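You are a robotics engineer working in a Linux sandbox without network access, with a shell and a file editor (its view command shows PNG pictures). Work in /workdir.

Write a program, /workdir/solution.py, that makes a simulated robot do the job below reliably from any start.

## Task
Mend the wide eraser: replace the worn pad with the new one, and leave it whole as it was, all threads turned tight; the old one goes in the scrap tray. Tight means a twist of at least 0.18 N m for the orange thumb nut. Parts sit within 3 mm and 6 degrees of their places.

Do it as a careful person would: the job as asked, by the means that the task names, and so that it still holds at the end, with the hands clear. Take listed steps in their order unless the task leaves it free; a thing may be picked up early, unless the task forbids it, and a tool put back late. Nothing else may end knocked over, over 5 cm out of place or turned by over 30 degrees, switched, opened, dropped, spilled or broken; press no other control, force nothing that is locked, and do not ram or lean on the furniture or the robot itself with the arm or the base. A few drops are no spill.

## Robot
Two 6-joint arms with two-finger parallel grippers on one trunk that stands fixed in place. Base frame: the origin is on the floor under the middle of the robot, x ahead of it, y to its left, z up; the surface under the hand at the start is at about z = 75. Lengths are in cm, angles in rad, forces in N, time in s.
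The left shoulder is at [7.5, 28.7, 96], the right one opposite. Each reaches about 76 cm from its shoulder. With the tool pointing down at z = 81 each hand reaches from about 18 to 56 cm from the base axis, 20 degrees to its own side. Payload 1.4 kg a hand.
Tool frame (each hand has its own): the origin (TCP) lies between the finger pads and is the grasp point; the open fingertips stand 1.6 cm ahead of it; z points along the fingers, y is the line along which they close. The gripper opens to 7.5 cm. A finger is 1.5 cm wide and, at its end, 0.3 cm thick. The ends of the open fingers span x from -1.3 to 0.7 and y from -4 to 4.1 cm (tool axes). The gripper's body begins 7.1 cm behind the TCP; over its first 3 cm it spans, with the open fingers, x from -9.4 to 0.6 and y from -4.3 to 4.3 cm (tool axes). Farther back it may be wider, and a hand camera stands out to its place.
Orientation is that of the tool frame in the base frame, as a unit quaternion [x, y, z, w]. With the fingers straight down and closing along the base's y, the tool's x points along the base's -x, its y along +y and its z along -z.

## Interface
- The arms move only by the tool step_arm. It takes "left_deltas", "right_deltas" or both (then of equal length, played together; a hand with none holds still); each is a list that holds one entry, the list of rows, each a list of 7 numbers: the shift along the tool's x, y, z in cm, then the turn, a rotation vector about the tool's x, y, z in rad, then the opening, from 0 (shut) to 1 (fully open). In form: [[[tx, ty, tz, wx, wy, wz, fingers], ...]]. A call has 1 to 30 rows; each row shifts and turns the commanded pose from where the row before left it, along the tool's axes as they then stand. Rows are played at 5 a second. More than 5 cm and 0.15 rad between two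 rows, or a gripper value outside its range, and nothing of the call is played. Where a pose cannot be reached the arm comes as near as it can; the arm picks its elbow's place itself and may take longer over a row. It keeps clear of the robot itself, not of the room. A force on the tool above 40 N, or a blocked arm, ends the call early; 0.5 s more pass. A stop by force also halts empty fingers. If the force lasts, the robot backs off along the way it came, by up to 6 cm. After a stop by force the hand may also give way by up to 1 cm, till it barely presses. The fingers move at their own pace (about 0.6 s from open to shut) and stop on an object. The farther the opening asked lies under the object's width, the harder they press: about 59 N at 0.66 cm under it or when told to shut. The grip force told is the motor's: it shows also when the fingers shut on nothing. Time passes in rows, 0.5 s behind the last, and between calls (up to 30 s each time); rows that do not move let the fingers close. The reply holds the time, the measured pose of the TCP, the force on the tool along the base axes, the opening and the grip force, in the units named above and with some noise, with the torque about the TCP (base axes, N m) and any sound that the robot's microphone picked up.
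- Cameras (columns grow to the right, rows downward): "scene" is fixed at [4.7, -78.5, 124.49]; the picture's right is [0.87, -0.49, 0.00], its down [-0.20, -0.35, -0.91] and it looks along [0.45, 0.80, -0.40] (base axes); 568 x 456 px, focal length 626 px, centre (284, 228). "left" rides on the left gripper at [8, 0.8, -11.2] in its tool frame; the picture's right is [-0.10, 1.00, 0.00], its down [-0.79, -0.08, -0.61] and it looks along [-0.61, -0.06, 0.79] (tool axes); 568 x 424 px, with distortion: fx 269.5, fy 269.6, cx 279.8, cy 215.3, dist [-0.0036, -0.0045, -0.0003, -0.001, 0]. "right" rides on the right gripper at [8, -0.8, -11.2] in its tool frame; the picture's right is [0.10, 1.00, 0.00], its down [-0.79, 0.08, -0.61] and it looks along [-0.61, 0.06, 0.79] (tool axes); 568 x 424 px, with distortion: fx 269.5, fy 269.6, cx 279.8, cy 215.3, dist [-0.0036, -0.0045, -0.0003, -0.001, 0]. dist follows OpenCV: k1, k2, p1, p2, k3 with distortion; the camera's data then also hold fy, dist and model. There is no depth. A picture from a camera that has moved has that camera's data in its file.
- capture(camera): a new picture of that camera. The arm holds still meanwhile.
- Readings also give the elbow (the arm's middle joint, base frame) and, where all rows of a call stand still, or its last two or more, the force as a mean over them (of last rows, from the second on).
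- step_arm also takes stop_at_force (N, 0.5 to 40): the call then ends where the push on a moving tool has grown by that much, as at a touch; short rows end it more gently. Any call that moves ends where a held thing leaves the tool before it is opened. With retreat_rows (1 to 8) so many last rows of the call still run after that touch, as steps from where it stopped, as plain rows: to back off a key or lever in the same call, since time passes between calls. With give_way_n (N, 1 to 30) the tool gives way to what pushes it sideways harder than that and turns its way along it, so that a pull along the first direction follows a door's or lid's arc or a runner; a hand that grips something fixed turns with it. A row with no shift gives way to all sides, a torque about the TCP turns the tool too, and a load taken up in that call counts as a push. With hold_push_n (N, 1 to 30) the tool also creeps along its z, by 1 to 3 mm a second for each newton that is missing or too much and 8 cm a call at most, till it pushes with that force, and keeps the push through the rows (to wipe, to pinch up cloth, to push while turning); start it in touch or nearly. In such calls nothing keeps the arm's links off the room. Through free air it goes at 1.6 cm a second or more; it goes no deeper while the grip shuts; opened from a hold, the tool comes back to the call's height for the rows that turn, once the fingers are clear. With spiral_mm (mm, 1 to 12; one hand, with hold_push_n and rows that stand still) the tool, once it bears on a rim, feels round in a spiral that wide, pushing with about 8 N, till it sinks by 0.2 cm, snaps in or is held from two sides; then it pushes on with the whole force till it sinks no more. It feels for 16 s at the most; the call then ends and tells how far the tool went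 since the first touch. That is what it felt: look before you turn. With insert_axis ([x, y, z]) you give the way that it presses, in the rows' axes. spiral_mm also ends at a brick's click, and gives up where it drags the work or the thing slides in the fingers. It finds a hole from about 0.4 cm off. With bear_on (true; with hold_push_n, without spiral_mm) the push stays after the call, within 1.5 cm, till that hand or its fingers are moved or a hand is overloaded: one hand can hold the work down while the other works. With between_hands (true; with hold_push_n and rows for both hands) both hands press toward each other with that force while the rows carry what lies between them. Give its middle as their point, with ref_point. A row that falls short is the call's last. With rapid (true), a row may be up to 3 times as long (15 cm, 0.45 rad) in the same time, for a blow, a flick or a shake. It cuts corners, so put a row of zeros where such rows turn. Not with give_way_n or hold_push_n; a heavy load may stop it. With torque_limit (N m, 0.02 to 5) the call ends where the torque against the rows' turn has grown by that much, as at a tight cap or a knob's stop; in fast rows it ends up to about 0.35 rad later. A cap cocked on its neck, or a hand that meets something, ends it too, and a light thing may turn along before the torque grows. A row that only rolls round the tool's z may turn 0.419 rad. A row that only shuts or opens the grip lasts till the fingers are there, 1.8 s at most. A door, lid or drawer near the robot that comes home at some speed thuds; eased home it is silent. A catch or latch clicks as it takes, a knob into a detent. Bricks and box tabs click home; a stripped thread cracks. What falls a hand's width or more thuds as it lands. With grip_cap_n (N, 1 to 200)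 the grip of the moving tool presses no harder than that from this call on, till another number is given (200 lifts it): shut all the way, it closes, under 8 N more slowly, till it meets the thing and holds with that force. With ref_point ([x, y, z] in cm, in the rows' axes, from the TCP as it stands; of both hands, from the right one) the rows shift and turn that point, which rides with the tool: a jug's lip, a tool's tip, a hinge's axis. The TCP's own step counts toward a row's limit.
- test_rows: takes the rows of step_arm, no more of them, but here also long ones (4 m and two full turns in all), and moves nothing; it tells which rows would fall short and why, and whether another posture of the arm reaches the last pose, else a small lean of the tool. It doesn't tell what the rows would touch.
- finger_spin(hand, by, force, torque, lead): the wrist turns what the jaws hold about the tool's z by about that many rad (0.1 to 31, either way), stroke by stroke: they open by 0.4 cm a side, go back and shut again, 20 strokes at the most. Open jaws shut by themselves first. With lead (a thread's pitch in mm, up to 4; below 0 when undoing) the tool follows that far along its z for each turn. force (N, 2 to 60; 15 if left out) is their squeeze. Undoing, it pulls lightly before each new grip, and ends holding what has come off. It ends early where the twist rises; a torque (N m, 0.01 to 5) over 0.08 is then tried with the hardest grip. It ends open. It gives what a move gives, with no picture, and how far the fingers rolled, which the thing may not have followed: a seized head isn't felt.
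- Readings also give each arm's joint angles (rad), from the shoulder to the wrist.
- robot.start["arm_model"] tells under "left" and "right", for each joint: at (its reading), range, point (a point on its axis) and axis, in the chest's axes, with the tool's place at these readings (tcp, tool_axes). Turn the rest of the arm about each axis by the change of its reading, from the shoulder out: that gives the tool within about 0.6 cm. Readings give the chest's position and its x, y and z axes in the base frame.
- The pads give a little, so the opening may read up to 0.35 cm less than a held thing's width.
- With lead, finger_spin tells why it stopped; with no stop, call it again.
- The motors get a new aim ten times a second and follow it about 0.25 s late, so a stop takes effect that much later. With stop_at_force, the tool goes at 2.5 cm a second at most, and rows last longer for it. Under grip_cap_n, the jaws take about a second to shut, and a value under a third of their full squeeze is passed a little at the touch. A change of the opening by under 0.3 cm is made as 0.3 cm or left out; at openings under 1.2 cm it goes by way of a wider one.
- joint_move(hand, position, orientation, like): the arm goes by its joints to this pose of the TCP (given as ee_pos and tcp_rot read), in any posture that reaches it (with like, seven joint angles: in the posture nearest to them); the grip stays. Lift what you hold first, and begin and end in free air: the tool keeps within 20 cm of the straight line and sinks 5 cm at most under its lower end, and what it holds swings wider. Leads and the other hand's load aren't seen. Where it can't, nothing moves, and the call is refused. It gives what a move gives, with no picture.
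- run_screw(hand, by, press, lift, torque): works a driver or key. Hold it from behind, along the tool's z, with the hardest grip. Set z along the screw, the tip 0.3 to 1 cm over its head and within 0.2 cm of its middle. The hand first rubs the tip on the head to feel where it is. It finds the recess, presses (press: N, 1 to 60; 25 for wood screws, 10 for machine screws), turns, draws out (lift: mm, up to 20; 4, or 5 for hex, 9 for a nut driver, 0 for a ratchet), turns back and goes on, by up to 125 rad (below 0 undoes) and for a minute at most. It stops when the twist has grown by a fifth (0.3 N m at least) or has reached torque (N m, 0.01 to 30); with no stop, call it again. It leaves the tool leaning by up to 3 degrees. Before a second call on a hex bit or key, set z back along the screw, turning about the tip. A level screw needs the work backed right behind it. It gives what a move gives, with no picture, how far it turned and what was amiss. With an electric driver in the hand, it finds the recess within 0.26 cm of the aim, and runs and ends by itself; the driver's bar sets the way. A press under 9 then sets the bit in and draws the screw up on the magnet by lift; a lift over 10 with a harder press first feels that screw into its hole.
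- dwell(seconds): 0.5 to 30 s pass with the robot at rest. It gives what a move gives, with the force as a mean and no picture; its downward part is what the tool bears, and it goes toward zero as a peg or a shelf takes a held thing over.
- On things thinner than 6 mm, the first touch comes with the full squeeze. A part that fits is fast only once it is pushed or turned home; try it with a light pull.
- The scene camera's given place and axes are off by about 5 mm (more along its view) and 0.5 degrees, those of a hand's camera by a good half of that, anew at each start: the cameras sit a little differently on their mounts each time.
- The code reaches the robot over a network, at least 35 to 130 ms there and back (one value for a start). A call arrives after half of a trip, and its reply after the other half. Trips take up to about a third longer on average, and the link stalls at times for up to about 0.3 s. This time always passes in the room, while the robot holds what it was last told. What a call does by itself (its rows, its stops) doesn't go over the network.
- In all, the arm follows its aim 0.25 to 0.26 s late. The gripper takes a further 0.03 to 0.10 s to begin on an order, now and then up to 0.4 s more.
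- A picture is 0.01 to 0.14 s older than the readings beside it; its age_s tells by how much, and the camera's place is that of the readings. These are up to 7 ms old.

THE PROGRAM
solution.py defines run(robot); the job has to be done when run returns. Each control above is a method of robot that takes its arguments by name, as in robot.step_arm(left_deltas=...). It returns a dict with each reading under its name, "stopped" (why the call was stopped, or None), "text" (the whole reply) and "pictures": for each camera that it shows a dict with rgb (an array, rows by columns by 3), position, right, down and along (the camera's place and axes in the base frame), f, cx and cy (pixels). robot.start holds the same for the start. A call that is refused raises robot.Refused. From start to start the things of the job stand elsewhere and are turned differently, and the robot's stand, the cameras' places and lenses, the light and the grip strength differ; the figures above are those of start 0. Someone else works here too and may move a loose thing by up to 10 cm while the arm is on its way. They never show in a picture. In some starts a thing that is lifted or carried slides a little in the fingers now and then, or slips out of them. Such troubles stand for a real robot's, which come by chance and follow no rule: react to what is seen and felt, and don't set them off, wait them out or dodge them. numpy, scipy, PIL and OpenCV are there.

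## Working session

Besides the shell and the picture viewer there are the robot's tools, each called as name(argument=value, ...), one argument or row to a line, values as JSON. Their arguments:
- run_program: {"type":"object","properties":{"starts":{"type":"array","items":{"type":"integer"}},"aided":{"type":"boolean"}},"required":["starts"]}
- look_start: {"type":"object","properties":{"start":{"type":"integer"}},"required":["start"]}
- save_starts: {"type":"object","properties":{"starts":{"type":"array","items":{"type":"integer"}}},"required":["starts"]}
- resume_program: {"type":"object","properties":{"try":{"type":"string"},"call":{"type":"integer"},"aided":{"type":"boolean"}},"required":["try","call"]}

Start 0 reads:
t: 0.0
left_ee_pos: [26.08, 8.01, 101.14]
left_tcp_rot: [0.0, 1.0, -0.002, -0.003]
left_wrist_force: [-0.2, 0.4, 0.3]
left_torque: [-0.01, -0.01, 0.0]
left_opening: 7.5
left_gripper_force: 0.1
left_joint angles: [0.73, 0.227, 0.0, 1.449, 1.468, 1.566, 0.73]
left_elbow: [11.92, 24.71, 121.7]
right_ee_pos: [29.97, -15.28, 101.13]
right_tcp_rot: [0.0, 1.0, 0.001, 0.004]
right_wrist_force: [-0.6, -0.2, 0.0]
right_torque: [-0.01, 0.01, -0.03]
right_opening: 7.5
right_gripper_force: 0.0
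right_joint angles: [0.48, 0.18, 0.0, 1.503, 1.449, 1.573, 0.48]
right_elbow: [12.0, -26.91, 121.99]
chest position: [0.01, 0.02, 96.0]
chest axes: [[1.0, 0.0003, 0.0], [-0.0003, 1.0, 0.0], [0.0, 0.0, 1.0]]
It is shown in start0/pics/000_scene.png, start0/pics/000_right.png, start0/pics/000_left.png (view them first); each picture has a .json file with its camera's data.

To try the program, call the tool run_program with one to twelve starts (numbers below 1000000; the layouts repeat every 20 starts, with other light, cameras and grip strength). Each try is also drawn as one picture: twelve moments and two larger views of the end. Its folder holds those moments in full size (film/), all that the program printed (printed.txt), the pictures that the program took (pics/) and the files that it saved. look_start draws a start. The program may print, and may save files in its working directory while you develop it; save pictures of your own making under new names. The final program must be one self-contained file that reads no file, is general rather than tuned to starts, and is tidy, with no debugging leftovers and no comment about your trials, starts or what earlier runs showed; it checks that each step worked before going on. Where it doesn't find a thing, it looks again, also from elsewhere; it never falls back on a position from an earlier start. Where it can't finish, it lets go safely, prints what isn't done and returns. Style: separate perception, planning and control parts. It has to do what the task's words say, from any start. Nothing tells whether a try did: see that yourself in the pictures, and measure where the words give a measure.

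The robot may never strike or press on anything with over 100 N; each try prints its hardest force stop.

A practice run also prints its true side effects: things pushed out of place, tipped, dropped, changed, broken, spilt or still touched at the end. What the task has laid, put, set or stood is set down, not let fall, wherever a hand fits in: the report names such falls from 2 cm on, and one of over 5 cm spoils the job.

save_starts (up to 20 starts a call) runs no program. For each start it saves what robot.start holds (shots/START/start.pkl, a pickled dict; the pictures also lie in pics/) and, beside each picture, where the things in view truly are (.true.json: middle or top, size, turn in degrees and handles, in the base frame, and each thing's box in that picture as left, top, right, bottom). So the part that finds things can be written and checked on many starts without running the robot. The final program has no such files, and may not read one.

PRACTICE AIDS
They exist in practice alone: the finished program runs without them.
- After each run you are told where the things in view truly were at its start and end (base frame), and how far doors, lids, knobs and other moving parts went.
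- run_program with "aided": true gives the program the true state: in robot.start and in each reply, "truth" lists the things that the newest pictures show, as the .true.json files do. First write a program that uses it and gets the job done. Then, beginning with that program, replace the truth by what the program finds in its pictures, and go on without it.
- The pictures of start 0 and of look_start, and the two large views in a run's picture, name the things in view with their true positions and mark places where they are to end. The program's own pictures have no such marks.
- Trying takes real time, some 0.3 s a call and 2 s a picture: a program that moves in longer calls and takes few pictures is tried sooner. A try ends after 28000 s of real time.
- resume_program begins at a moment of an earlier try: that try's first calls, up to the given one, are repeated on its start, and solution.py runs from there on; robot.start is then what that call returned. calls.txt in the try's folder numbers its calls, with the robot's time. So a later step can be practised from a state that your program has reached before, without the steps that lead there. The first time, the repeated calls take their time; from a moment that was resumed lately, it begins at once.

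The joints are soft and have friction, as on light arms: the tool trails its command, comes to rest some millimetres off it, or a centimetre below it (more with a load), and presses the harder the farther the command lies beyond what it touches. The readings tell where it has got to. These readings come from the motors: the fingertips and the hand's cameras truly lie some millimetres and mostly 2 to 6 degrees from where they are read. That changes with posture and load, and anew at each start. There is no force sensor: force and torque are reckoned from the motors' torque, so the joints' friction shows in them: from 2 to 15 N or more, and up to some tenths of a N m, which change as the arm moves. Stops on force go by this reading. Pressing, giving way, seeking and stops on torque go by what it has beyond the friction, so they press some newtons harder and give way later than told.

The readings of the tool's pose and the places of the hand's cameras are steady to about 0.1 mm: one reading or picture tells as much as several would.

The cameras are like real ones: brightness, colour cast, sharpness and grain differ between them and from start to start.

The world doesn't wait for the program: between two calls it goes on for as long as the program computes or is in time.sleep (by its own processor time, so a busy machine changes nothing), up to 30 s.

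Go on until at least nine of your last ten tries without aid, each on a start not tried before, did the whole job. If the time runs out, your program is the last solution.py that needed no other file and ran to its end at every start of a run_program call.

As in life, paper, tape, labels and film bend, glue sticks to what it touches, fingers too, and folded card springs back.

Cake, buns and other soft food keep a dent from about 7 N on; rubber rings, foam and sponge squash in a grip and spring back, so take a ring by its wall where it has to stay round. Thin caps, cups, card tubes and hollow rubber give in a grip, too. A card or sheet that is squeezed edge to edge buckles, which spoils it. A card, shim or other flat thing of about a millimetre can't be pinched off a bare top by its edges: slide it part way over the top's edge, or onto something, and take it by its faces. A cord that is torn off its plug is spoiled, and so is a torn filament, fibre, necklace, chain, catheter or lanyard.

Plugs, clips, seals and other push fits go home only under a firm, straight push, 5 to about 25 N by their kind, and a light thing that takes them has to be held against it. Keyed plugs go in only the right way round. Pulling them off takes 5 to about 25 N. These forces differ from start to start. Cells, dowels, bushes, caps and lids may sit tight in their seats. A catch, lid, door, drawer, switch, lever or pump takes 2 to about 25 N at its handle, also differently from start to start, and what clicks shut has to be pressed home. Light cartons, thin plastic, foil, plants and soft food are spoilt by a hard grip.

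```bash
cd /workdir; ls -laR . | head -50; cat start0/pics/*.json; nproc; free -g; python3 -c "import cv2, scipy, numpy; print(cv2.__version__, scipy.__version__, numpy.__version__)"
```

```text
.:
total 16
drwxr-xr-x  4 agent agent 4096 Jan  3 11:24 .
drwxr-xr-x 22 root  root  4096 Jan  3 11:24 ..
drwxr-xr-x  2 agent agent 4096 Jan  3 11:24 pics
drwxr-xr-x  3 agent agent 4096 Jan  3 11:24 start0

./pics:
total 8
drwxr-xr-x 2 agent agent 4096 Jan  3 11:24 .
drwxr-xr-x 4 agent agent 4096 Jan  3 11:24 ..

./start0:
total 12
drwxr-xr-x 3 agent agent 4096 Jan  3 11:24 .
drwxr-xr-x 4 agent agent 4096 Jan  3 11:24 ..
drwxr-xr-x 2 agent agent 4096 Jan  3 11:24 pics

./start0/pics:
total 1084
drwxr-xr-x 2 agent agent   4096 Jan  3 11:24 .
drwxr-xr-x 3 agent agent   4096 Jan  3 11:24 ..
-rw-r--r-- 1 agent agent    276 Jan  1  1970 000_left.json
-rw-r--r-- 1 agent agent 339696 Jan  1  1970 000_left.png
-rw-r--r-- 1 agent agent    276 Jan  1  1970 000_right.json
-rw-r--r-- 1 agent agent 355673 Jan  1  1970 000_right.png
-rw-r--r-- 1 agent agent    193 Jan  1  1970 000_scene.json
-rw-r--r-- 1 agent agent 391776 Jan  1  1970 000_scene.png
{"position": [18.15, 8.74, 112.3], "right": [0.0975, 0.9952, -0.0039], "down": [0.7879, -0.0748, 0.6112], "along": [0.6079, -0.0626, -0.7915], "f": 269.5, "cx": 279.8, "cy": 215.3, "fy": 269.6, "dist": [-0.0036, -0.0045, -0.0003, -0.001, 0], "model": "radial", "age_s": 0.036}{"position": [21.91, -16.18, 112.1], "right": [-0.0964, 0.9953, 0.0015], "down": [0.7798, 0.0747, 0.6216], "along": [0.6186, 0.0612, -0.7833], "f": 269.5, "cx": 279.8, "cy": 215.3, "fy": 269.6, "dist": [-0.0036, -0.0045, -0.0003, -0.001, 0], "model": "radial", "age_s": 0.047}{"position": [4.7, -78.5, 124.49], "right": [0.8734, -0.487, 0.0], "down": [-0.1971, -0.3535, -0.9145],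 "along": [0.4453, 0.7987, -0.4047], "f": 626.4, "cx": 284.0, "cy": 228.0, "age_s": 0.115}2
               total        used        free      shared  buff/cache   available
Mem:               3           0           3           0           0           3
Swap:              0           0           0
4.12.0 1.16.1 2.3.5
```

View /workdir/start0/pics/000_scene.png

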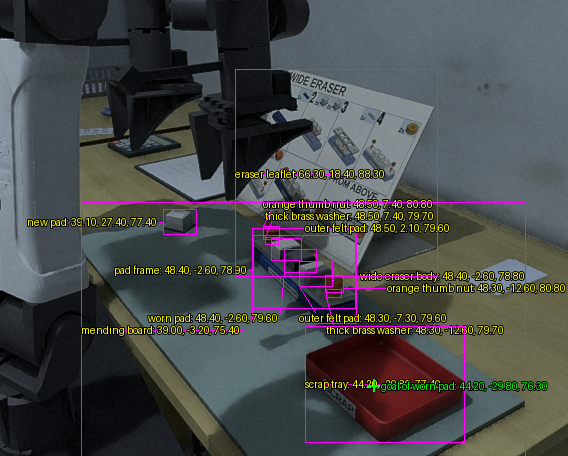

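View /workdir/start0/pics/000_right.png

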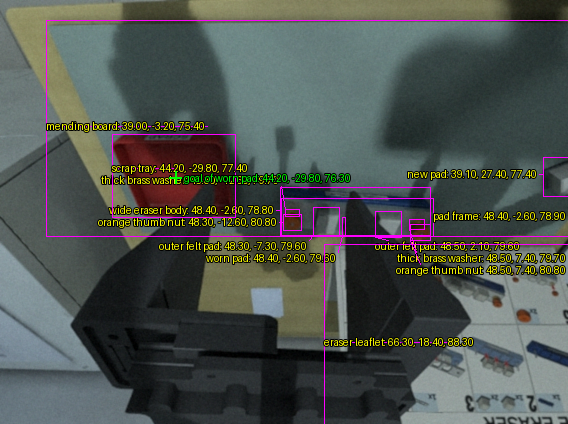

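View /workdir/start0/pics/000_left.png

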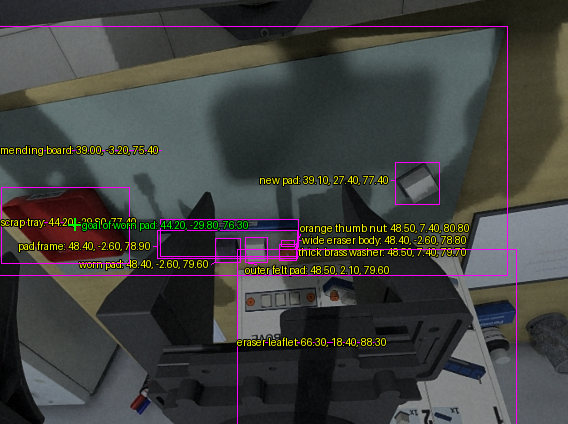

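save_starts(
  starts=[0,1,2,3,4,5,6,7,8,9,10,11,12,13,14,15,16,17,18,19],
)

```text
shots/0: start.pkl, pics/000_scene.true.json, pics/000_right.true.json, pics/000_left.true.json
shots/1: start.pkl, pics/000_scene.true.json, pics/000_right.true.json, pics/000_left.true.json
shots/2: start.pkl, pics/000_scene.true.json, pics/000_right.true.json, pics/000_left.true.json
shots/3: start.pkl, pics/000_scene.true.json, pics/000_right.true.json, pics/000_left.true.json
shots/4: start.pkl, pics/000_scene.true.json, pics/000_right.true.json, pics/000_left.true.json
shots/5: start.pkl, pics/000_scene.true.json, pics/000_right.true.json, pics/000_left.true.json
shots/6: start.pkl, pics/000_scene.true.json, pics/000_right.true.json, pics/000_left.true.json
shots/7: start.pkl, pics/000_scene.true.json, pics/000_right.true.json, pics/000_left.true.json
shots/8: start.pkl, pics/000_scene.true.json, pics/000_right.true.json, pics/000_left.true.json
shots/9: start.pkl, pics/000_scene.true.json, pics/000_right.true.json, pics/000_left.true.json
shots/10: start.pkl, pics/000_scene.true.json, pics/000_right.true.json, pics/000_left.true.json
shots/11: start.pkl, pics/000_scene.true.json, pics/000_right.true.json, pics/000_left.true.json
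shots/12: start.pkl, pics/000_scene.true.json, pics/000_right.true.json, pics/000_left.true.json
shots/13: start.pkl, pics/000_scene.true.json, pics/000_right.true.json, pics/000_left.true.json
shots/14: start.pkl, pics/000_scene.true.json, pics/000_right.true.json, pics/000_left.true.json
shots/15: start.pkl, pics/000_scene.true.json, pics/000_right.true.json, pics/000_left.true.json
shots/16: start.pkl, pics/000_scene.true.json, pics/000_right.true.json, pics/000_left.true.json
shots/17: start.pkl, pics/000_scene.true.json, pics/000_right.true.json, pics/000_left.true.json
shots/18: start.pkl, pics/000_scene.true.json, pics/000_right.true.json, pics/000_left.true.json
shots/19: start.pkl, pics/000_scene.true.json, pics/000_right.true.json, pics/000_left.true.json
```

```bash
cd /workdir; ls -R shots/0; cat shots/0/pics/000_scene.true.json; python3 -c "
import pickle
d=pickle.load(open('shots/0/start.pkl','rb'))
for k,v in d.items():
    if k=='pictures':
        for c,p in v.items(): print(c,{a:(b if a!='rgb' else b.shape) for a,b in p.items()})
    else: print(k,v)
"
```

```text
shots/0:
pics
start.pkl

shots/0/pics:
000_left.json
000_left.png
000_left.true.json
000_right.json
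000_right.png
000_right.true.json
000_scene.json
000_scene.png
000_scene.true.json
{"time_s": 0.0, "things": [{"name": "wide eraser body", "centre": [48.4, -2.6, 78.8], "size": [23.6, 6.0, 5.8], "yaw": -91.0, "tilt": 0, "foot_top_z": [75.9, 81.7], "box": [252, 228, 356, 323]}, {"name": "outer felt pad", "centre": [48.5, 2.1, 79.6], "size": [4.0, 4.8, 3.1], "yaw": -91.0, "tilt": 0, "foot_top_z": [78.1, 81.2], "box": [271, 238, 301, 260]}, {"name": "new pad", "centre": [39.1, 27.4, 77.4], "size": [4.0, 4.8, 3.1], "yaw": 36.0, "tilt": 0, "foot_top_z": [75.9, 79.0], "box": [163, 209, 196, 234]}, {"name": "outer felt pad", "centre": [48.3, -7.3, 79.6], "size": [4.0, 4.8, 3.1], "yaw": -91.0, "tilt": 0, "foot_top_z": [78.1, 81.2], "box": [299, 261, 332, 286]}, {"name": "pad frame", "centre": [48.4, -2.6, 78.9], "size": [23.2, 5.3, 0.8], "yaw": -91.0, "tilt": 0, "foot_top_z": [78.5, 79.3], "box": [253, 235, 355, 308]}, {"name": "thick brass washer", "centre": [48.5, 7.4, 79.7], "size": [2.2, 2.2, 0.8], "yaw": -91.0, "tilt": 0, "foot_top_z": [79.3, 80.1], "box": [265, 237, 278, 244]}, {"name": "thick brass washer", "centre": [48.3, -12.6, 79.7], "size": [2.2, 2.2, 0.8], "yaw": -91.0, "tilt": 0, "foot_top_z": [79.3, 80.1], "box": [326, 289, 341, 297]}, {"name": "orange thumb nut", "centre": [48.5, 7.4, 80.8], "size": [2.6, 2.6, 1.5], "yaw": -91.0, "tilt": 0, "foot_top_z": [80.1, 81.6], "box": [263, 226, 279, 239]}, {"name": "orange thumb nut", "centre": [48.3, -12.6, 80.8], "size": [2.6, 2.6, 1.5], "yaw": -91.0, "tilt": 0, "foot_top_z": [80.1, 81.6], "box": [325, 275, 343, 292]}, {"name": "worn pad", "centre": [48.4, -2.6, 79.6], "size": [4.0, 4.8, 3.1], "yaw": -91.0, "tilt": 0, "foot_top_z": [78.1, 81.2], "box": [284, 249, 316, 272]}, {"name": "scrap tray", "top": [44.2, -29.8, 76.3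], "size": [14.0, 12.0], "yaw": -85.0}, {"name": "mending board", "centre": [39.0, -3.2, 75.4], "size": [76.0, 32.0, 0.9], "yaw": -85.0, "tilt": 0, "foot_top_z": [75.0, 75.9], "box": [81, 202, 525, 456]}, {"name": "scrap tray", "centre": [44.2, -29.8, 77.4], "size": [15.0, 13.0, 3.0], "yaw": -85.0, "tilt": 0, "foot_top_z": [75.9, 78.9], "box": [305, 326, 464, 442]}, {"name": "eraser leaflet", "centre": [66.3, 18.4, 88.3], "size": [42.0, 19.3, 26.5], "yaw": -85.0, "tilt": 0, "foot_top_z": [75.0, 101.5], "box": [235, 69, 437, 276]}]}stopped None
text t: 0.0
left_ee_pos: [26.08, 8.01, 101.14]
left_tcp_rot: [0.0, 1.0, -0.002, -0.003]
left_wrist_force: [-0.2, 0.4, 0.3]
left_torque: [-0.01, -0.01, 0.0]
left_opening: 7.5
left_gripper_force: 0.1
left_joint angles: [0.73, 0.227, 0.0, 1.449, 1.468, 1.566, 0.73]
left_elbow: [11.92, 24.71, 121.7]
right_ee_pos: [29.97, -15.28, 101.13]
right_tcp_rot: [0.0, 1.0, 0.001, 0.004]
right_wrist_force: [-0.6, -0.2, 0.0]
right_torque: [-0.01, 0.01, -0.03]
right_opening: 7.5
right_gripper_force: 0.0
right_joint angles: [0.48, 0.18, 0.0, 1.503, 1.449, 1.573, 0.48]
right_elbow: [12.0, -26.91, 121.99]
chest position: [0.01, 0.02, 96.0]
chest axes: [[1.0, 0.0003, 0.0], [-0.0003, 1.0, 0.0], [0.0, 0.0, 1.0]]
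t 0.0
left_ee_pos [26.08, 8.01, 101.14]
left_tcp_rot [0.0, 1.0, -0.002, -0.003]
left_wrist_force [-0.2, 0.4, 0.3]
left_torque [-0.01, -0.01, 0.0]
left_opening 7.5
left_gripper_force 0.1
left_joint angles [0.73, 0.227, 0.0, 1.449, 1.468, 1.566, 0.73]
left_elbow [11.92, 24.71, 121.7]
right_ee_pos [29.97, -15.28, 101.13]
right_tcp_rot [0.0, 1.0, 0.001, 0.004]
right_wrist_force [-0.6, -0.2, 0.0]
right_torque [-0.01, 0.01, -0.03]
right_opening 7.5
right_gripper_force 0.0
right_joint angles [0.48, 0.18, 0.0, 1.503, 1.449, 1.573, 0.48]
right_elbow [12.0, -26.91, 121.99]
chest position [0.01, 0.02, 96.0]
chest axes [[1.0, 0.0003, 0.0], [-0.0003, 1.0, 0.0], [0.0, 0.0, 1.0]]
scene {'position': array([  4.7 , -78.5 , 124.49]), 'right': array([ 0.8734, -0.487 ,  0.    ]), 'down': array([-0.1971, -0.3535, -0.9145]), 'along': array([ 0.4453,  0.7987, -0.4047]), 'f': 626.4, 'cx': 284.0, 'cy': 228.0, 'age_s': 0.115, 'rgb': (456, 568, 3)}
right {'position': array([ 21.91, -16.18, 112.1 ]), 'right': array([-0.0964,  0.9953,  0.0015]), 'down': array([0.7798, 0.0747, 0.6216]), 'along': array([ 0.6186,  0.0612, -0.7833]), 'f': 269.5, 'cx': 279.8, 'cy': 215.3, 'fy': 269.6, 'dist': array([-0.0036, -0.0045, -0.0003, -0.001 ,  0.    ]), 'model': 'radial', 'age_s': 0.047, 'rgb': (424, 568, 3)}
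left {'position': array([ 18.15,   8.74, 112.3 ]), 'right': array([ 0.0975,  0.9952, -0.0039]), 'down': array([ 0.7879, -0.0748,  0.6112]), 'along': array([ 0.6079, -0.0626, -0.7915]), 'f': 269.5, 'cx': 279.8, 'cy': 215.3, 'fy': 269.6, 'dist': array([-0.0036, -0.0045, -0.0003, -0.001 ,  0.    ]), 'model': 'radial', 'age_s': 0.036, 'rgb': (424, 568, 3)}
arm_model {'left': {'at': [0.72937, 0.22654, 0.00017, 1.44862, 1.46695, 1.56469, 0.72902], 'range': [[-2.58309, 3.01942], [-1.53589, 2.05949], [0.0, 0.0], [0.03491, 3.05433], [-1.53589, 1.53589], [0.03491, 3.10669], [-2.05949, 2.05949]], 'point': [[6.0, 30.0, -4.09], [7.49, 28.67, 0.0], [7.49, 28.67, 0.0], [11.91, 24.71, 25.73], [30.55, 8.06, 29.14], [33.49, 5.43, 21.74], [30.53, 8.05, 18.21]], 'axis': [[0.0, 0.0, -1.0], [0.6664, 0.7456, 0.0], [0.0, 0.0, 0.0], [0.6664, 0.7456, 0.0], [0.6664, 0.7456, 0.0], [0.7456, -0.6664, -0.0006], [0.0045, 0.0041, 1.0]], 'slides': [False, False, False, False, False, False, False], 'tcp': [26.07, 8.0, 5.13], 'tool_axes': [[-1.0, 0.0003, 0.0045], [0.0003, 1.0, -0.0041], [-0.0045, -0.0041, -1.0]]}, 'right': {'at': [0.47927, 0.17959, 0.0, 1.50325, 1.4495, 1.57289, 0.48031], 'range': [[-2.58309, 3.01942], [-1.53589, 2.05949], [0.0, 0.0], [0.03491, 3.05433], [-1.53589, 1.53589], [0.03491, 3.10669], [-2.05949, 2.05949]], 'point': [[6.0, -30.0, -4.09], [7.77, -29.08, 0.0], [7.77, -29.08, 0.0], [11.96, -26.9, 25.98], [34.16, -15.37, 29.2], [37.72, -13.51, 21.83], [34.25, -15.33, 18.27]], 'axis': [[0.0, 0.0, 1.0], [-0.4611, 0.8873, 0.0], [0.0, 0.0, 0.0], [-0.4611, 0.8873, 0.0], [-0.4611, 0.8873, 0.0], [-0.8873, -0.4611, -0.0093], [0.0092, 0.0024, -1.0]], 'slides': [False, False, False, False, False, False, False], 'tcp': [29.97, -15.29, 5.13], 'tool_axes': [[-1.0, 0.001, -0.0092], [0.001, 1.0, 0.0024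], [0.0092, 0.0024, -1.0]]}}
```

```bash
cd /workdir; mkdir -p v; python3 -c "
import pickle,cv2,numpy as np,json
for s in range(20):
    d=pickle.load(open(f'shots/{s}/start.pkl','rb'))
    T=json.load(open(f'shots/{s}/pics/000_scene.true.json'))['things']
    print('---',s,d['left_ee_pos'],d['right_ee_pos'],d['scene']['position'], d['scene']['f'],d['left']['f'], d['chest position'])
    for t in T:
        if t['name'] in('wide eraser body','new pad','worn pad','scrap tray','mending board','eraser leaflet') and 'centre' in t: print('  ',t['name'],t['centre'],t['size'],t['yaw'])
    print('  others',sorted(set(t['name'] for t in T)) if s<1 else len(T))
d=pickle.load(open('shots/0/start.pkl','rb'))
im=d['scene']['rgb'][:,:,::-1]
cv2.imwrite('v/a.png',cv2.resize(cv2.convertScaleAbs(im,alpha=1.7),None,fx=2.2,fy=2.2,interpolation=cv2.INTER_CUBIC))
"
```

```text
Traceback (most recent call last):
  File "<string>", line 6, in <module>
    print('---',s,d['left_ee_pos'],d['right_ee_pos'],d['scene']['position'], d['scene']['f'],d['left']['f'], d['chest position'])
                                                     ~^^^^^^^^^
KeyError: 'scene'
```

View /workdir/v/a.png

```text
The path /workdir/v/a.png does not exist. Please provide a valid path.
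```

```bash
cd /workdir; mkdir -p v; python3 -c "
import pickle,cv2,numpy as np,json
for s in range(20):
    d=pickle.load(open(f'shots/{s}/start.pkl','rb'))
    T=json.load(open(f'shots/{s}/pics/000_scene.true.json'))['things']
    P=d['pictures']
    print('---',s,d['left_ee_pos'],d['right_ee_pos'],P['scene']['position'], P['scene']['f'],P['left']['f'], d['chest position'])
    for t in T:
        if t['name'] in('wide eraser body','new pad','worn pad','scrap tray','mending board','eraser leaflet') and 'centre' in t: print('  ',t['name'],t['centre'],t['size'],t['yaw'])
    print('  others',sorted(set(t['name'] for t in T)) if s<1 else len(T))
d=pickle.load(open('shots/0/start.pkl','rb'))
im=d['pictures']['scene']['rgb'][:,:,::-1]
cv2.imwrite('v/a.png',cv2.resize(cv2.convertScaleAbs(im,alpha=1.7),None,fx=2.2,fy=2.2,interpolation=cv2.INTER_CUBIC))
"
```

```text
--- 0 [26.08, 8.01, 101.14] [29.97, -15.28, 101.13] [  4.7  -78.5  124.49] 626.4 269.5 [0.01, 0.02, 96.0]
   wide eraser body [48.4, -2.6, 78.8] [23.6, 6.0, 5.8] -91.0
   new pad [39.1, 27.4, 77.4] [4.0, 4.8, 3.1] 36.0
   worn pad [48.4, -2.6, 79.6] [4.0, 4.8, 3.1] -91.0
   mending board [39.0, -3.2, 75.4] [76.0, 32.0, 0.9] -85.0
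   scrap tray [44.2, -29.8, 77.4] [15.0, 13.0, 3.0] -85.0
   eraser leaflet [66.3, 18.4, 88.3] [42.0, 19.3, 26.5] -85.0
  others ['eraser leaflet', 'mending board', 'new pad', 'orange thumb nut', 'outer felt pad', 'pad frame', 'scrap tray', 'thick brass washer', 'wide eraser body', 'worn pad']
--- 1 [27.24, 1.06, 98.21] [27.25, -28.5, 101.61] [ 95.71 119.88 159.91] 626.4 269.5 [-0.0, -0.02, 95.99]
   wide eraser body [28.6, -10.1, 78.8] [23.6, 6.0, 5.8] -102.0
   new pad [37.0, 8.2, 77.4] [4.0, 4.8, 3.1] 112.0
   worn pad [28.6, -10.1, 79.6] [4.0, 4.8, 3.1] -102.0
   scrap tray [26.5, -37.0, 77.4] [15.0, 13.0, 3.0] -132.0
   mending board [28.4, -17.1, 75.4] [76.0, 32.0, 0.9] -125.0
   eraser leaflet [63.8, -26.6, 88.3] [42.0, 19.3, 26.5] -141.0
  others 15
--- 2 [22.61, 49.86, 100.92] [26.57, -6.31, 98.07] [ 19.53 128.4  134.7 ] 626.4 269.5 [0.0, -0.01, 96.0]
   wide eraser body [51.2, 15.6, 78.8] [23.6, 6.0, 5.8] -99.0
   new pad [36.5, 15.2, 77.4] [4.0, 4.8, 3.1] -64.0
   worn pad [51.2, 15.6, 79.6] [4.0, 4.8, 3.1] -99.0
   scrap tray [46.7, -10.7, 77.4] [15.0, 13.0, 3.0] 59.0
   mending board [44.3, 7.1, 75.4] [76.0, 32.0, 0.9] -87.0
  others 13
--- 3 [29.12, 16.28, 100.41] [30.96, -11.77, 98.07] [ 19.29  80.34 107.53] 592.9 269.5 [-0.02, 0.0, 96.0]
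   wide eraser body [40.1, 4.0, 78.8] [23.6, 6.0, 5.8] -111.0
   new pad [44.2, 28.7, 77.4] [4.0, 4.8, 3.1] 165.0
   worn pad [40.1, 4.0, 79.6] [4.0, 4.8, 3.1] -111.0
   scrap tray [35.9, -17.6, 77.4] [15.0, 13.0, 3.0] 160.0
   mending board [39.6, 1.1, 75.4] [76.0, 32.0, 0.9] -103.0
  others 13
--- 4 [24.64, 48.07, 98.06] [31.67, -10.25, 98.07] [-26.55 108.35 138.29] 626.4 269.5 [0.01, -0.0, 96.0]
   wide eraser body [40.4, 9.3, 78.8] [23.6, 6.0, 5.8] -102.0
   new pad [30.8, 14.9, 77.4] [4.0, 4.8, 3.1] -17.0
   worn pad [40.4, 9.3, 79.6] [4.0, 4.8, 3.1] -102.0
   scrap tray [34.7, -22.8, 77.4] [15.0, 13.0, 3.0] -98.0
   mending board [35.3, 4.4, 75.4] [76.0, 32.0, 0.9] -98.0
  others 14
--- 5 [30.13, 39.25, 97.92] [30.02, -25.53, 98.11] [ -5.26 115.04 115.91] 626.4 269.5 [-0.0, -0.01, 96.0]
   wide eraser body [43.3, -7.0, 78.8] [23.6, 6.0, 5.8] -93.0
   new pad [30.3, -7.3, 77.4] [4.0, 4.8, 3.1] -80.0
   worn pad [43.3, -7.0, 79.6] [4.0, 4.8, 3.1] -93.0
   scrap tray [33.6, -35.0, 77.4] [15.0, 13.0, 3.0] -102.0
   mending board [36.3, -8.0, 75.4] [76.0, 32.0, 0.9] -102.0
  others 14
--- 6 [32.94, 21.79, 98.08] [26.11, -8.06, 98.05] [-25.21 108.22 128.52] 626.4 269.5 [0.0, -0.01, 96.02]
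   wide eraser body [41.4, 7.8, 78.8] [23.6, 6.0, 5.8] -124.0
   new pad [34.5, 34.3, 77.4] [4.0, 4.8, 3.1] 144.0
   worn pad [41.4, 7.8, 79.6] [4.0, 4.8, 3.1] -124.0
   mending board [39.8, 12.5, 75.4] [76.0, 32.0, 0.9] -83.0
   scrap tray [46.0, -13.9, 77.4] [15.0, 13.0, 3.0] -83.0
   eraser leaflet [74.0, 27.9, 88.3] [42.0, 19.3, 26.5] -82.0
  others 14
--- 7 [25.84, 34.14, 98.01] [27.29, -1.65, 98.07] [ -3.13  89.82 121.67] 519.6 269.5 [-0.0, 0.0, 96.0]
   wide eraser body [26.0, 14.4, 78.8] [23.6, 6.0, 5.8] -109.0
   new pad [21.4, 37.1, 77.4] [4.0, 4.8, 3.1] 1.0
   worn pad [26.0, 14.4, 79.6] [4.0, 4.8, 3.1] -109.0
   scrap tray [40.6, -9.5, 77.4] [15.0, 13.0, 3.0] -77.0
   mending board [31.4, 16.1, 75.4] [76.0, 32.0, 0.9] -77.0
   eraser leaflet [60.2, 31.1, 88.3] [42.0, 19.3, 26.5] -87.0
  others 14
--- 8 [27.22, 3.71, 98.22] [33.32, -26.73, 98.08] [ 19.77  71.62 121.25] 592.0 269.5 [-0.01, 0.01, 96.01]
   wide eraser body [48.6, -7.8, 78.8] [23.6, 6.0, 5.8] -77.0
   new pad [36.4, 21.0, 77.4] [4.0, 4.8, 3.1] -156.0
   worn pad [48.6, -7.8, 79.6] [4.0, 4.8, 3.1] -77.0
   scrap tray [44.0, -34.0, 77.4] [15.0, 13.0, 3.0] -90.0
   mending board [41.0, -6.9, 75.4] [76.0, 32.0, 0.9] -90.0
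  others 13
--- 9 [26.54, 6.4, 98.18] [33.66, -20.49, 98.07] [ 19.89  74.74 120.17] 531.8 269.5 [0.01, -0.02, 96.0]
   wide eraser body [47.2, -6.1, 78.8] [23.6, 6.0, 5.8] -128.0
   new pad [61.8, 19.7, 77.4] [4.0, 4.8, 3.1] -87.0
   worn pad [47.2, -6.1, 79.6] [4.0, 4.8, 3.1] -128.0
   scrap tray [45.7, -34.3, 77.4] [15.0, 13.0, 3.0] -98.0
   mending board [46.7, -7.2, 75.4] [76.0, 32.0, 0.9] -98.0
  others 13
--- 10 [29.48, 15.82, 98.13] [26.52, -6.66, 101.33] [   5.51 -102.12  121.43] 626.4 269.5 [0.02, -0.0, 96.01]
   wide eraser body [44.7, 8.5, 78.8] [23.6, 6.0, 5.8] -54.0
   new pad [35.7, 39.3, 77.4] [4.0, 4.8, 3.1] -103.0
   worn pad [44.7, 8.5, 79.6] [4.0, 4.8, 3.1] -54.0
   mending board [40.7, 11.6, 75.4] [76.0, 32.0, 0.9] -85.0
   scrap tray [46.1, -15.1, 77.4] [15.0, 13.0, 3.0] -85.0
   eraser leaflet [68.0, 23.3, 88.3] [42.0, 19.3, 26.5] -85.0
  others 14
--- 11 [27.16, 3.23, 98.18] [31.87, -32.09, 98.1] [ 26.2   69.67 107.93] 602.7 269.5 [-0.0, 0.02, 96.01]
   wide eraser body [51.5, -15.9, 78.8] [23.6, 6.0, 5.8] -95.0
   new pad [43.8, 4.0, 77.4] [4.0, 4.8, 3.1] -54.0
   worn pad [51.5, -15.9, 79.6] [4.0, 4.8, 3.1] -95.0
   scrap tray [40.6, -41.5, 77.4] [15.0, 13.0, 3.0] -104.0
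   mending board [44.0, -14.5, 75.4] [76.0, 32.0, 0.9] -104.0
  others 13
--- 12 [26.59, 45.59, 101.82] [25.23, -10.11, 100.87] [ -1.56 -65.53 123.1 ] 575.0 269.5 [0.0, -0.01, 96.0]
   wide eraser body [45.5, 2.1, 78.8] [23.6, 6.0, 5.8] -84.0
   new pad [38.3, 20.7, 77.4] [4.0, 4.8, 3.1] 72.0
   worn pad [45.5, 2.1, 79.6] [4.0, 4.8, 3.1] -84.0
   mending board [45.2, 3.5, 75.4] [76.0, 32.0, 0.9] -88.0
   scrap tray [49.2, -23.4, 77.4] [15.0, 13.0, 3.0] -88.0
  others 13
--- 13 [28.47, 17.28, 101.85] [26.63, -6.16, 98.1] [ -9.84  71.31 106.98] 590.7 269.5 [-0.0, 0.0, 95.99]
   wide eraser body [35.3, 10.1, 78.8] [23.6, 6.0, 5.8] -81.0
   new pad [43.9, 9.5, 77.4] [4.0, 4.8, 3.1] 74.0
   worn pad [35.3, 10.1, 79.6] [4.0, 4.8, 3.1] -81.0
   mending board [35.8, 4.3, 75.4] [76.0, 32.0, 0.9] -80.0
   scrap tray [43.4, -21.8, 77.4] [15.0, 13.0, 3.0] -80.0
   eraser leaflet [63.6, 22.7, 88.3] [42.0, 19.3, 26.5] -75.0
  others 14
--- 14 [28.35, 17.5, 103.16] [25.68, -9.03, 100.59] [ 12.76  81.68 123.21] 626.4 269.5 [0.0, 0.02, 96.0]
   wide eraser body [29.2, 5.9, 78.8] [23.6, 6.0, 5.8] -103.0
   new pad [40.6, 24.7, 77.4] [4.0, 4.8, 3.1] -81.0
   worn pad [29.2, 5.9, 79.6] [4.0, 4.8, 3.1] -103.0
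   scrap tray [31.9, -23.2, 77.4] [15.0, 13.0, 3.0] -99.0
   mending board [33.0, 3.9, 75.4] [76.0, 32.0, 0.9] -99.0
   eraser leaflet [64.5, 10.3, 88.3] [42.0, 19.3, 26.5] -104.0
  others 14
--- 15 [26.05, 7.76, 98.12] [29.12, -16.33, 98.14] [  40.79 -116.04  133.56] 626.4 269.5 [-0.0, -0.0, 96.01]
   wide eraser body [40.3, -6.2, 78.8] [23.6, 6.0, 5.8] -36.0
   new pad [40.2, 13.0, 77.4] [4.0, 4.8, 3.1] -88.0
   worn pad [40.3, -6.2, 79.6] [4.0, 4.8, 3.1] -36.0
   mending board [38.7, -0.2, 75.4] [76.0, 32.0, 0.9] -77.0
   scrap tray [47.6, -25.9, 77.4] [15.0, 13.0, 3.0] -77.0
  others 13
--- 16 [24.23, 30.86, 100.78] [27.19, 3.22, 98.23] [ 19.76 -87.19 139.36] 626.4 269.5 [0.0, -0.01, 95.99]
   wide eraser body [27.9, 20.2, 78.8] [23.6, 6.0, 5.8] -39.0
   new pad [32.5, 41.1, 77.4] [4.0, 4.8, 3.1] 69.0
   worn pad [27.9, 20.2, 79.6] [4.0, 4.8, 3.1] -39.0
   mending board [31.2, 10.8, 75.4] [76.0, 32.0, 0.9] -78.0
   scrap tray [38.8, 1.0, 77.4] [15.0, 13.0, 3.0] 13.0
   eraser leaflet [57.9, 23.9, 88.3] [42.0, 19.3, 26.5] -76.0
  others 14
--- 17 [29.04, 16.36, 98.09] [27.05, -3.75, 98.11] [ -6.72 116.26 132.25] 626.4 269.5 [-0.01, -0.02, 96.0]
   wide eraser body [39.9, 11.5, 78.8] [23.6, 6.0, 5.8] -46.0
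   new pad [36.3, 29.7, 77.4] [4.0, 4.8, 3.1] 123.0
   worn pad [39.9, 11.5, 79.6] [4.0, 4.8, 3.1] -46.0
   mending board [40.5, 11.2, 75.4] [76.0, 32.0, 0.9] -75.0
   scrap tray [50.2, -14.2, 77.4] [15.0, 13.0, 3.0] -75.0
   eraser leaflet [67.4, 33.1, 88.3] [42.0, 19.3, 26.5] -83.0
  others 14
--- 18 [25.02, 11.07, 102.85] [26.2, -7.8, 98.03] [ 47.4  -72.04 117.19] 575.2 269.5 [0.0, 0.0, 96.0]
   wide eraser body [40.9, 6.4, 78.8] [23.6, 6.0, 5.8] -66.0
   new pad [48.5, 24.1, 77.4] [4.0, 4.8, 3.1] 138.0
   worn pad [40.9, 6.4, 79.6] [4.0, 4.8, 3.1] -66.0
   scrap tray [46.5, -14.6, 77.4] [15.0, 13.0, 3.0] -79.0
   mending board [38.5, 11.3, 75.4] [76.0, 32.0, 0.9] -79.0
  others 13
--- 19 [30.16, 25.31, 98.03] [26.95, -4.1, 98.13] [  7.    80.83 119.87] 626.4 269.5 [-0.0, 0.0, 96.0]
   wide eraser body [44.6, 14.1, 78.8] [23.6, 6.0, 5.8] -103.0
   new pad [29.5, 26.4, 77.4] [4.0, 4.8, 3.1] -142.0
   worn pad [44.6, 14.1, 79.6] [4.0, 4.8, 3.1] -103.0
   mending board [41.5, 6.5, 75.4] [76.0, 32.0, 0.9] -79.0
   scrap tray [48.6, -8.4, 77.4] [15.0, 13.0, 3.0] 168.0
   eraser leaflet [67.9, 23.2, 88.3] [42.0, 19.3, 26.5] -79.0
  others 14
```

View /workdir/v/a.png

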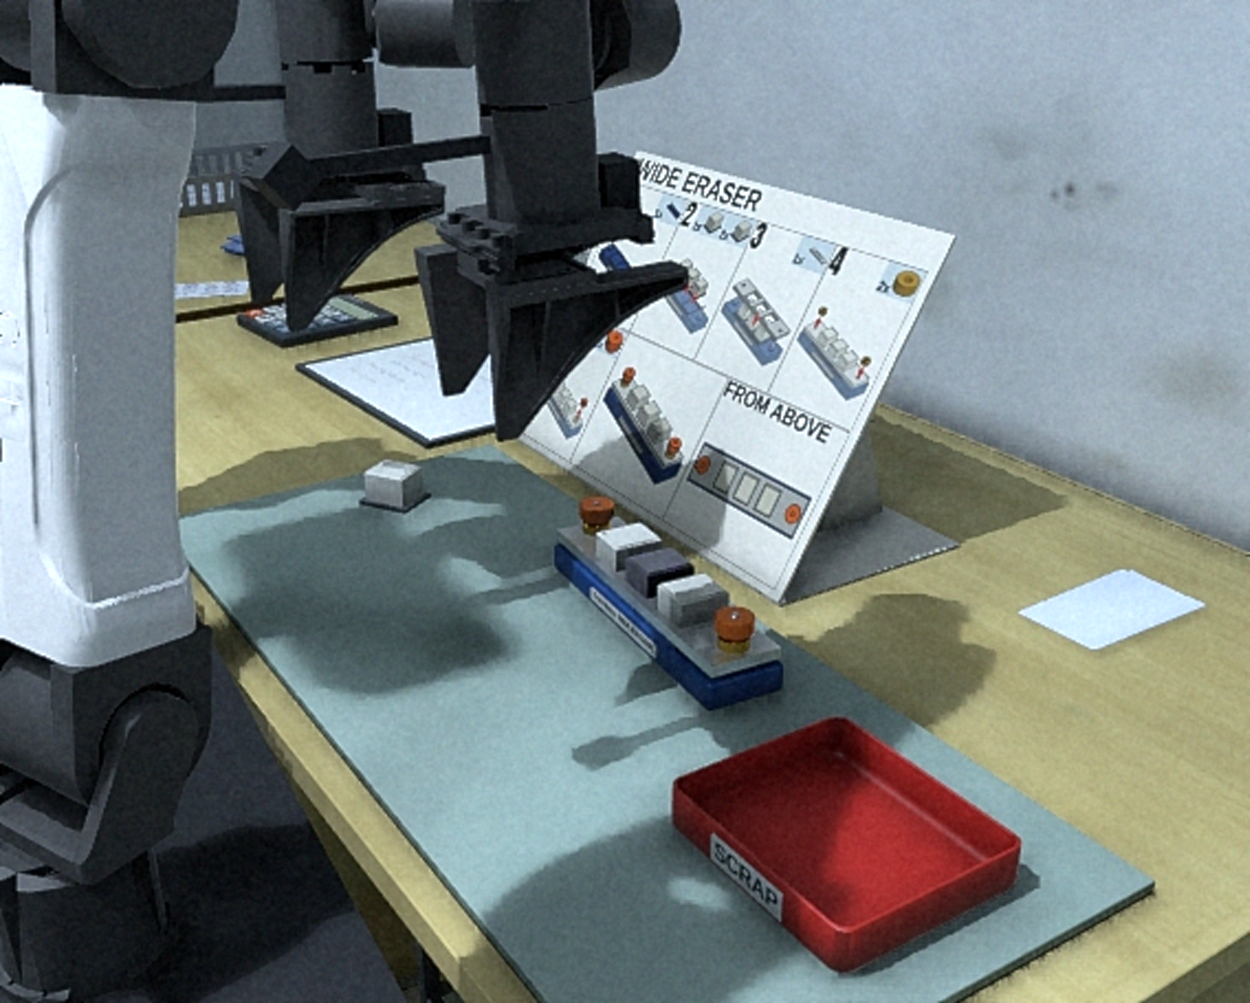

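```bash
cd /workdir; python3 -c "
import pickle,cv2,numpy as np,json
for cam in ['scene']:
  for k in range(2):
    ims=[]
    for s in range(k*10,k*10+10):
        d=pickle.load(open(f'shots/{s}/start.pkl','rb'))
        im=d['pictures'][cam]['rgb'][:,:,::-1].copy()
        im=cv2.convertScaleAbs(im,alpha=110/im.mean())
        cv2.putText(im,str(s),(5,25),0,1,(0,255,255),2)
        ims.append(cv2.resize(im,(480,385),interpolation=cv2.INTER_AREA))
    ims+= [np.zeros_like(ims[0])]*2
    cv2.imwrite(f'v/m{k}.png',np.vstack([np.hstack(ims[i*4:i*4+4]) for i in range(3)]))
"
```

```text
(no output)
```

View /workdir/v/m0.png

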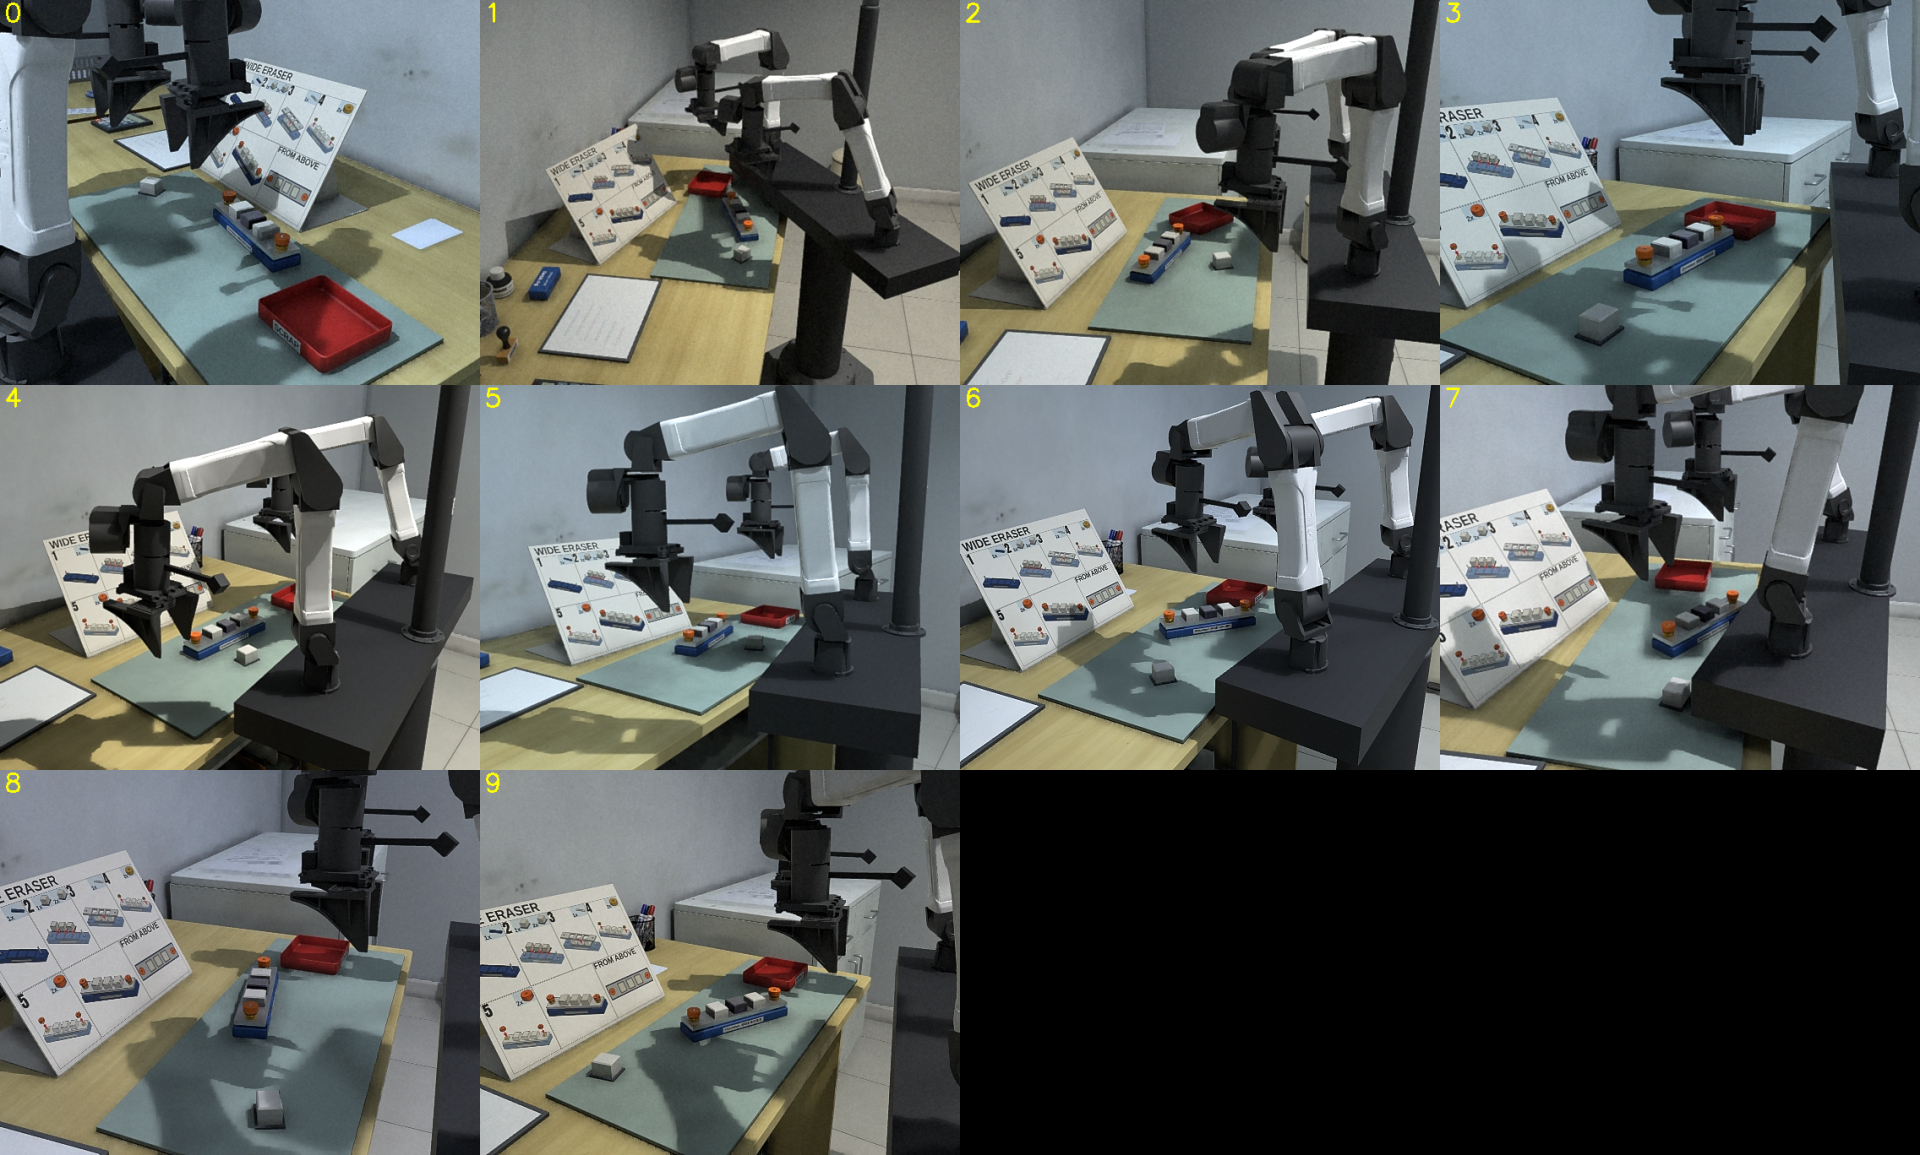

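View /workdir/v/m1.png

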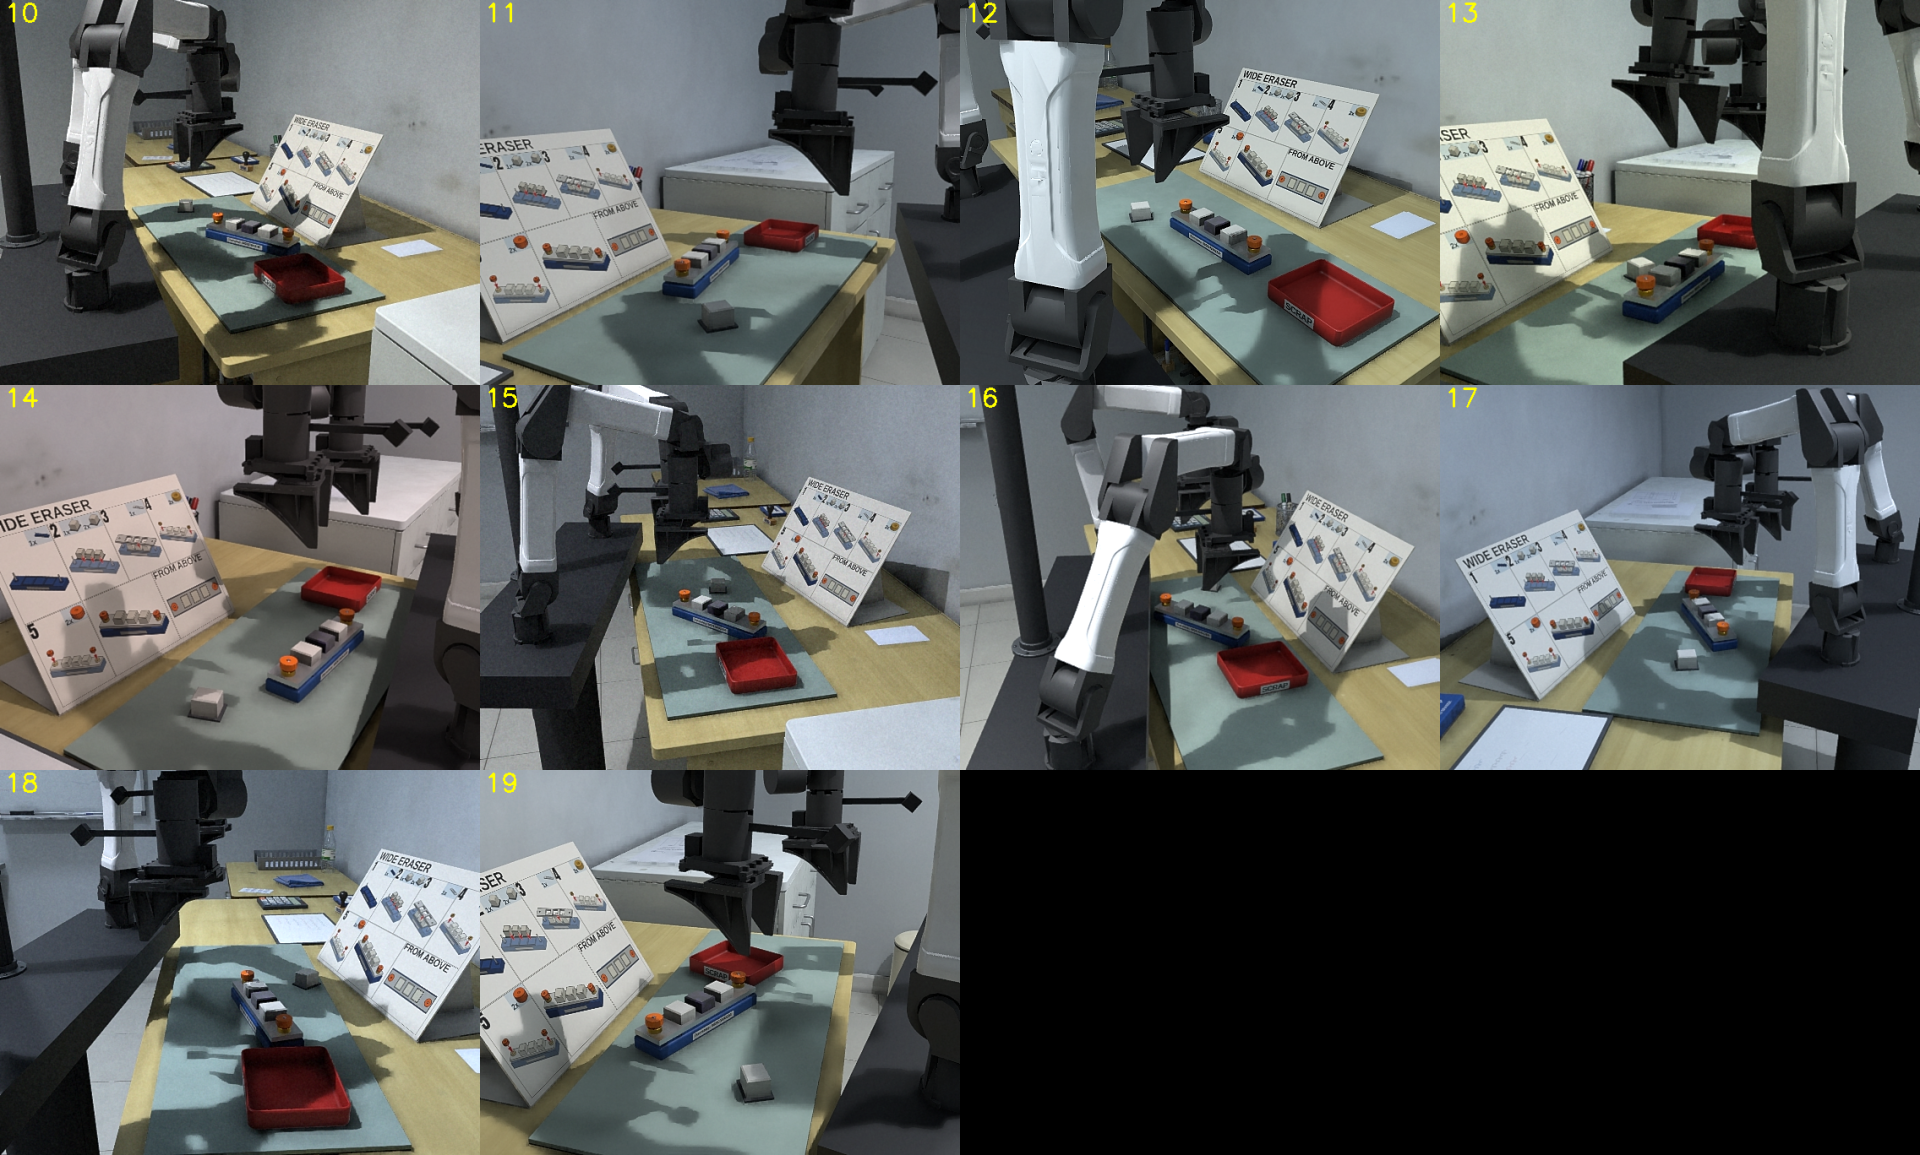

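```bash
cd /workdir; python3 -c "
import pickle,cv2,numpy as np,json
def g(s,c):
    d=pickle.load(open(f'shots/{s}/start.pkl','rb'))
    im=d['pictures'][c]['rgb'][:,:,::-1].copy()
    return cv2.convertScaleAbs(im,alpha=110/im.mean())
a=g(14,'scene')[100:400,0:450]
cv2.imwrite('v/a.png',cv2.resize(a,None,fx=3.2,fy=3.2,interpolation=cv2.INTER_CUBIC))
cv2.imwrite('v/b.png',np.vstack([np.hstack([g(s,c) for s in (7,14,13)]) for c in ('left','right')]))
"
```

```text
(no output)
```

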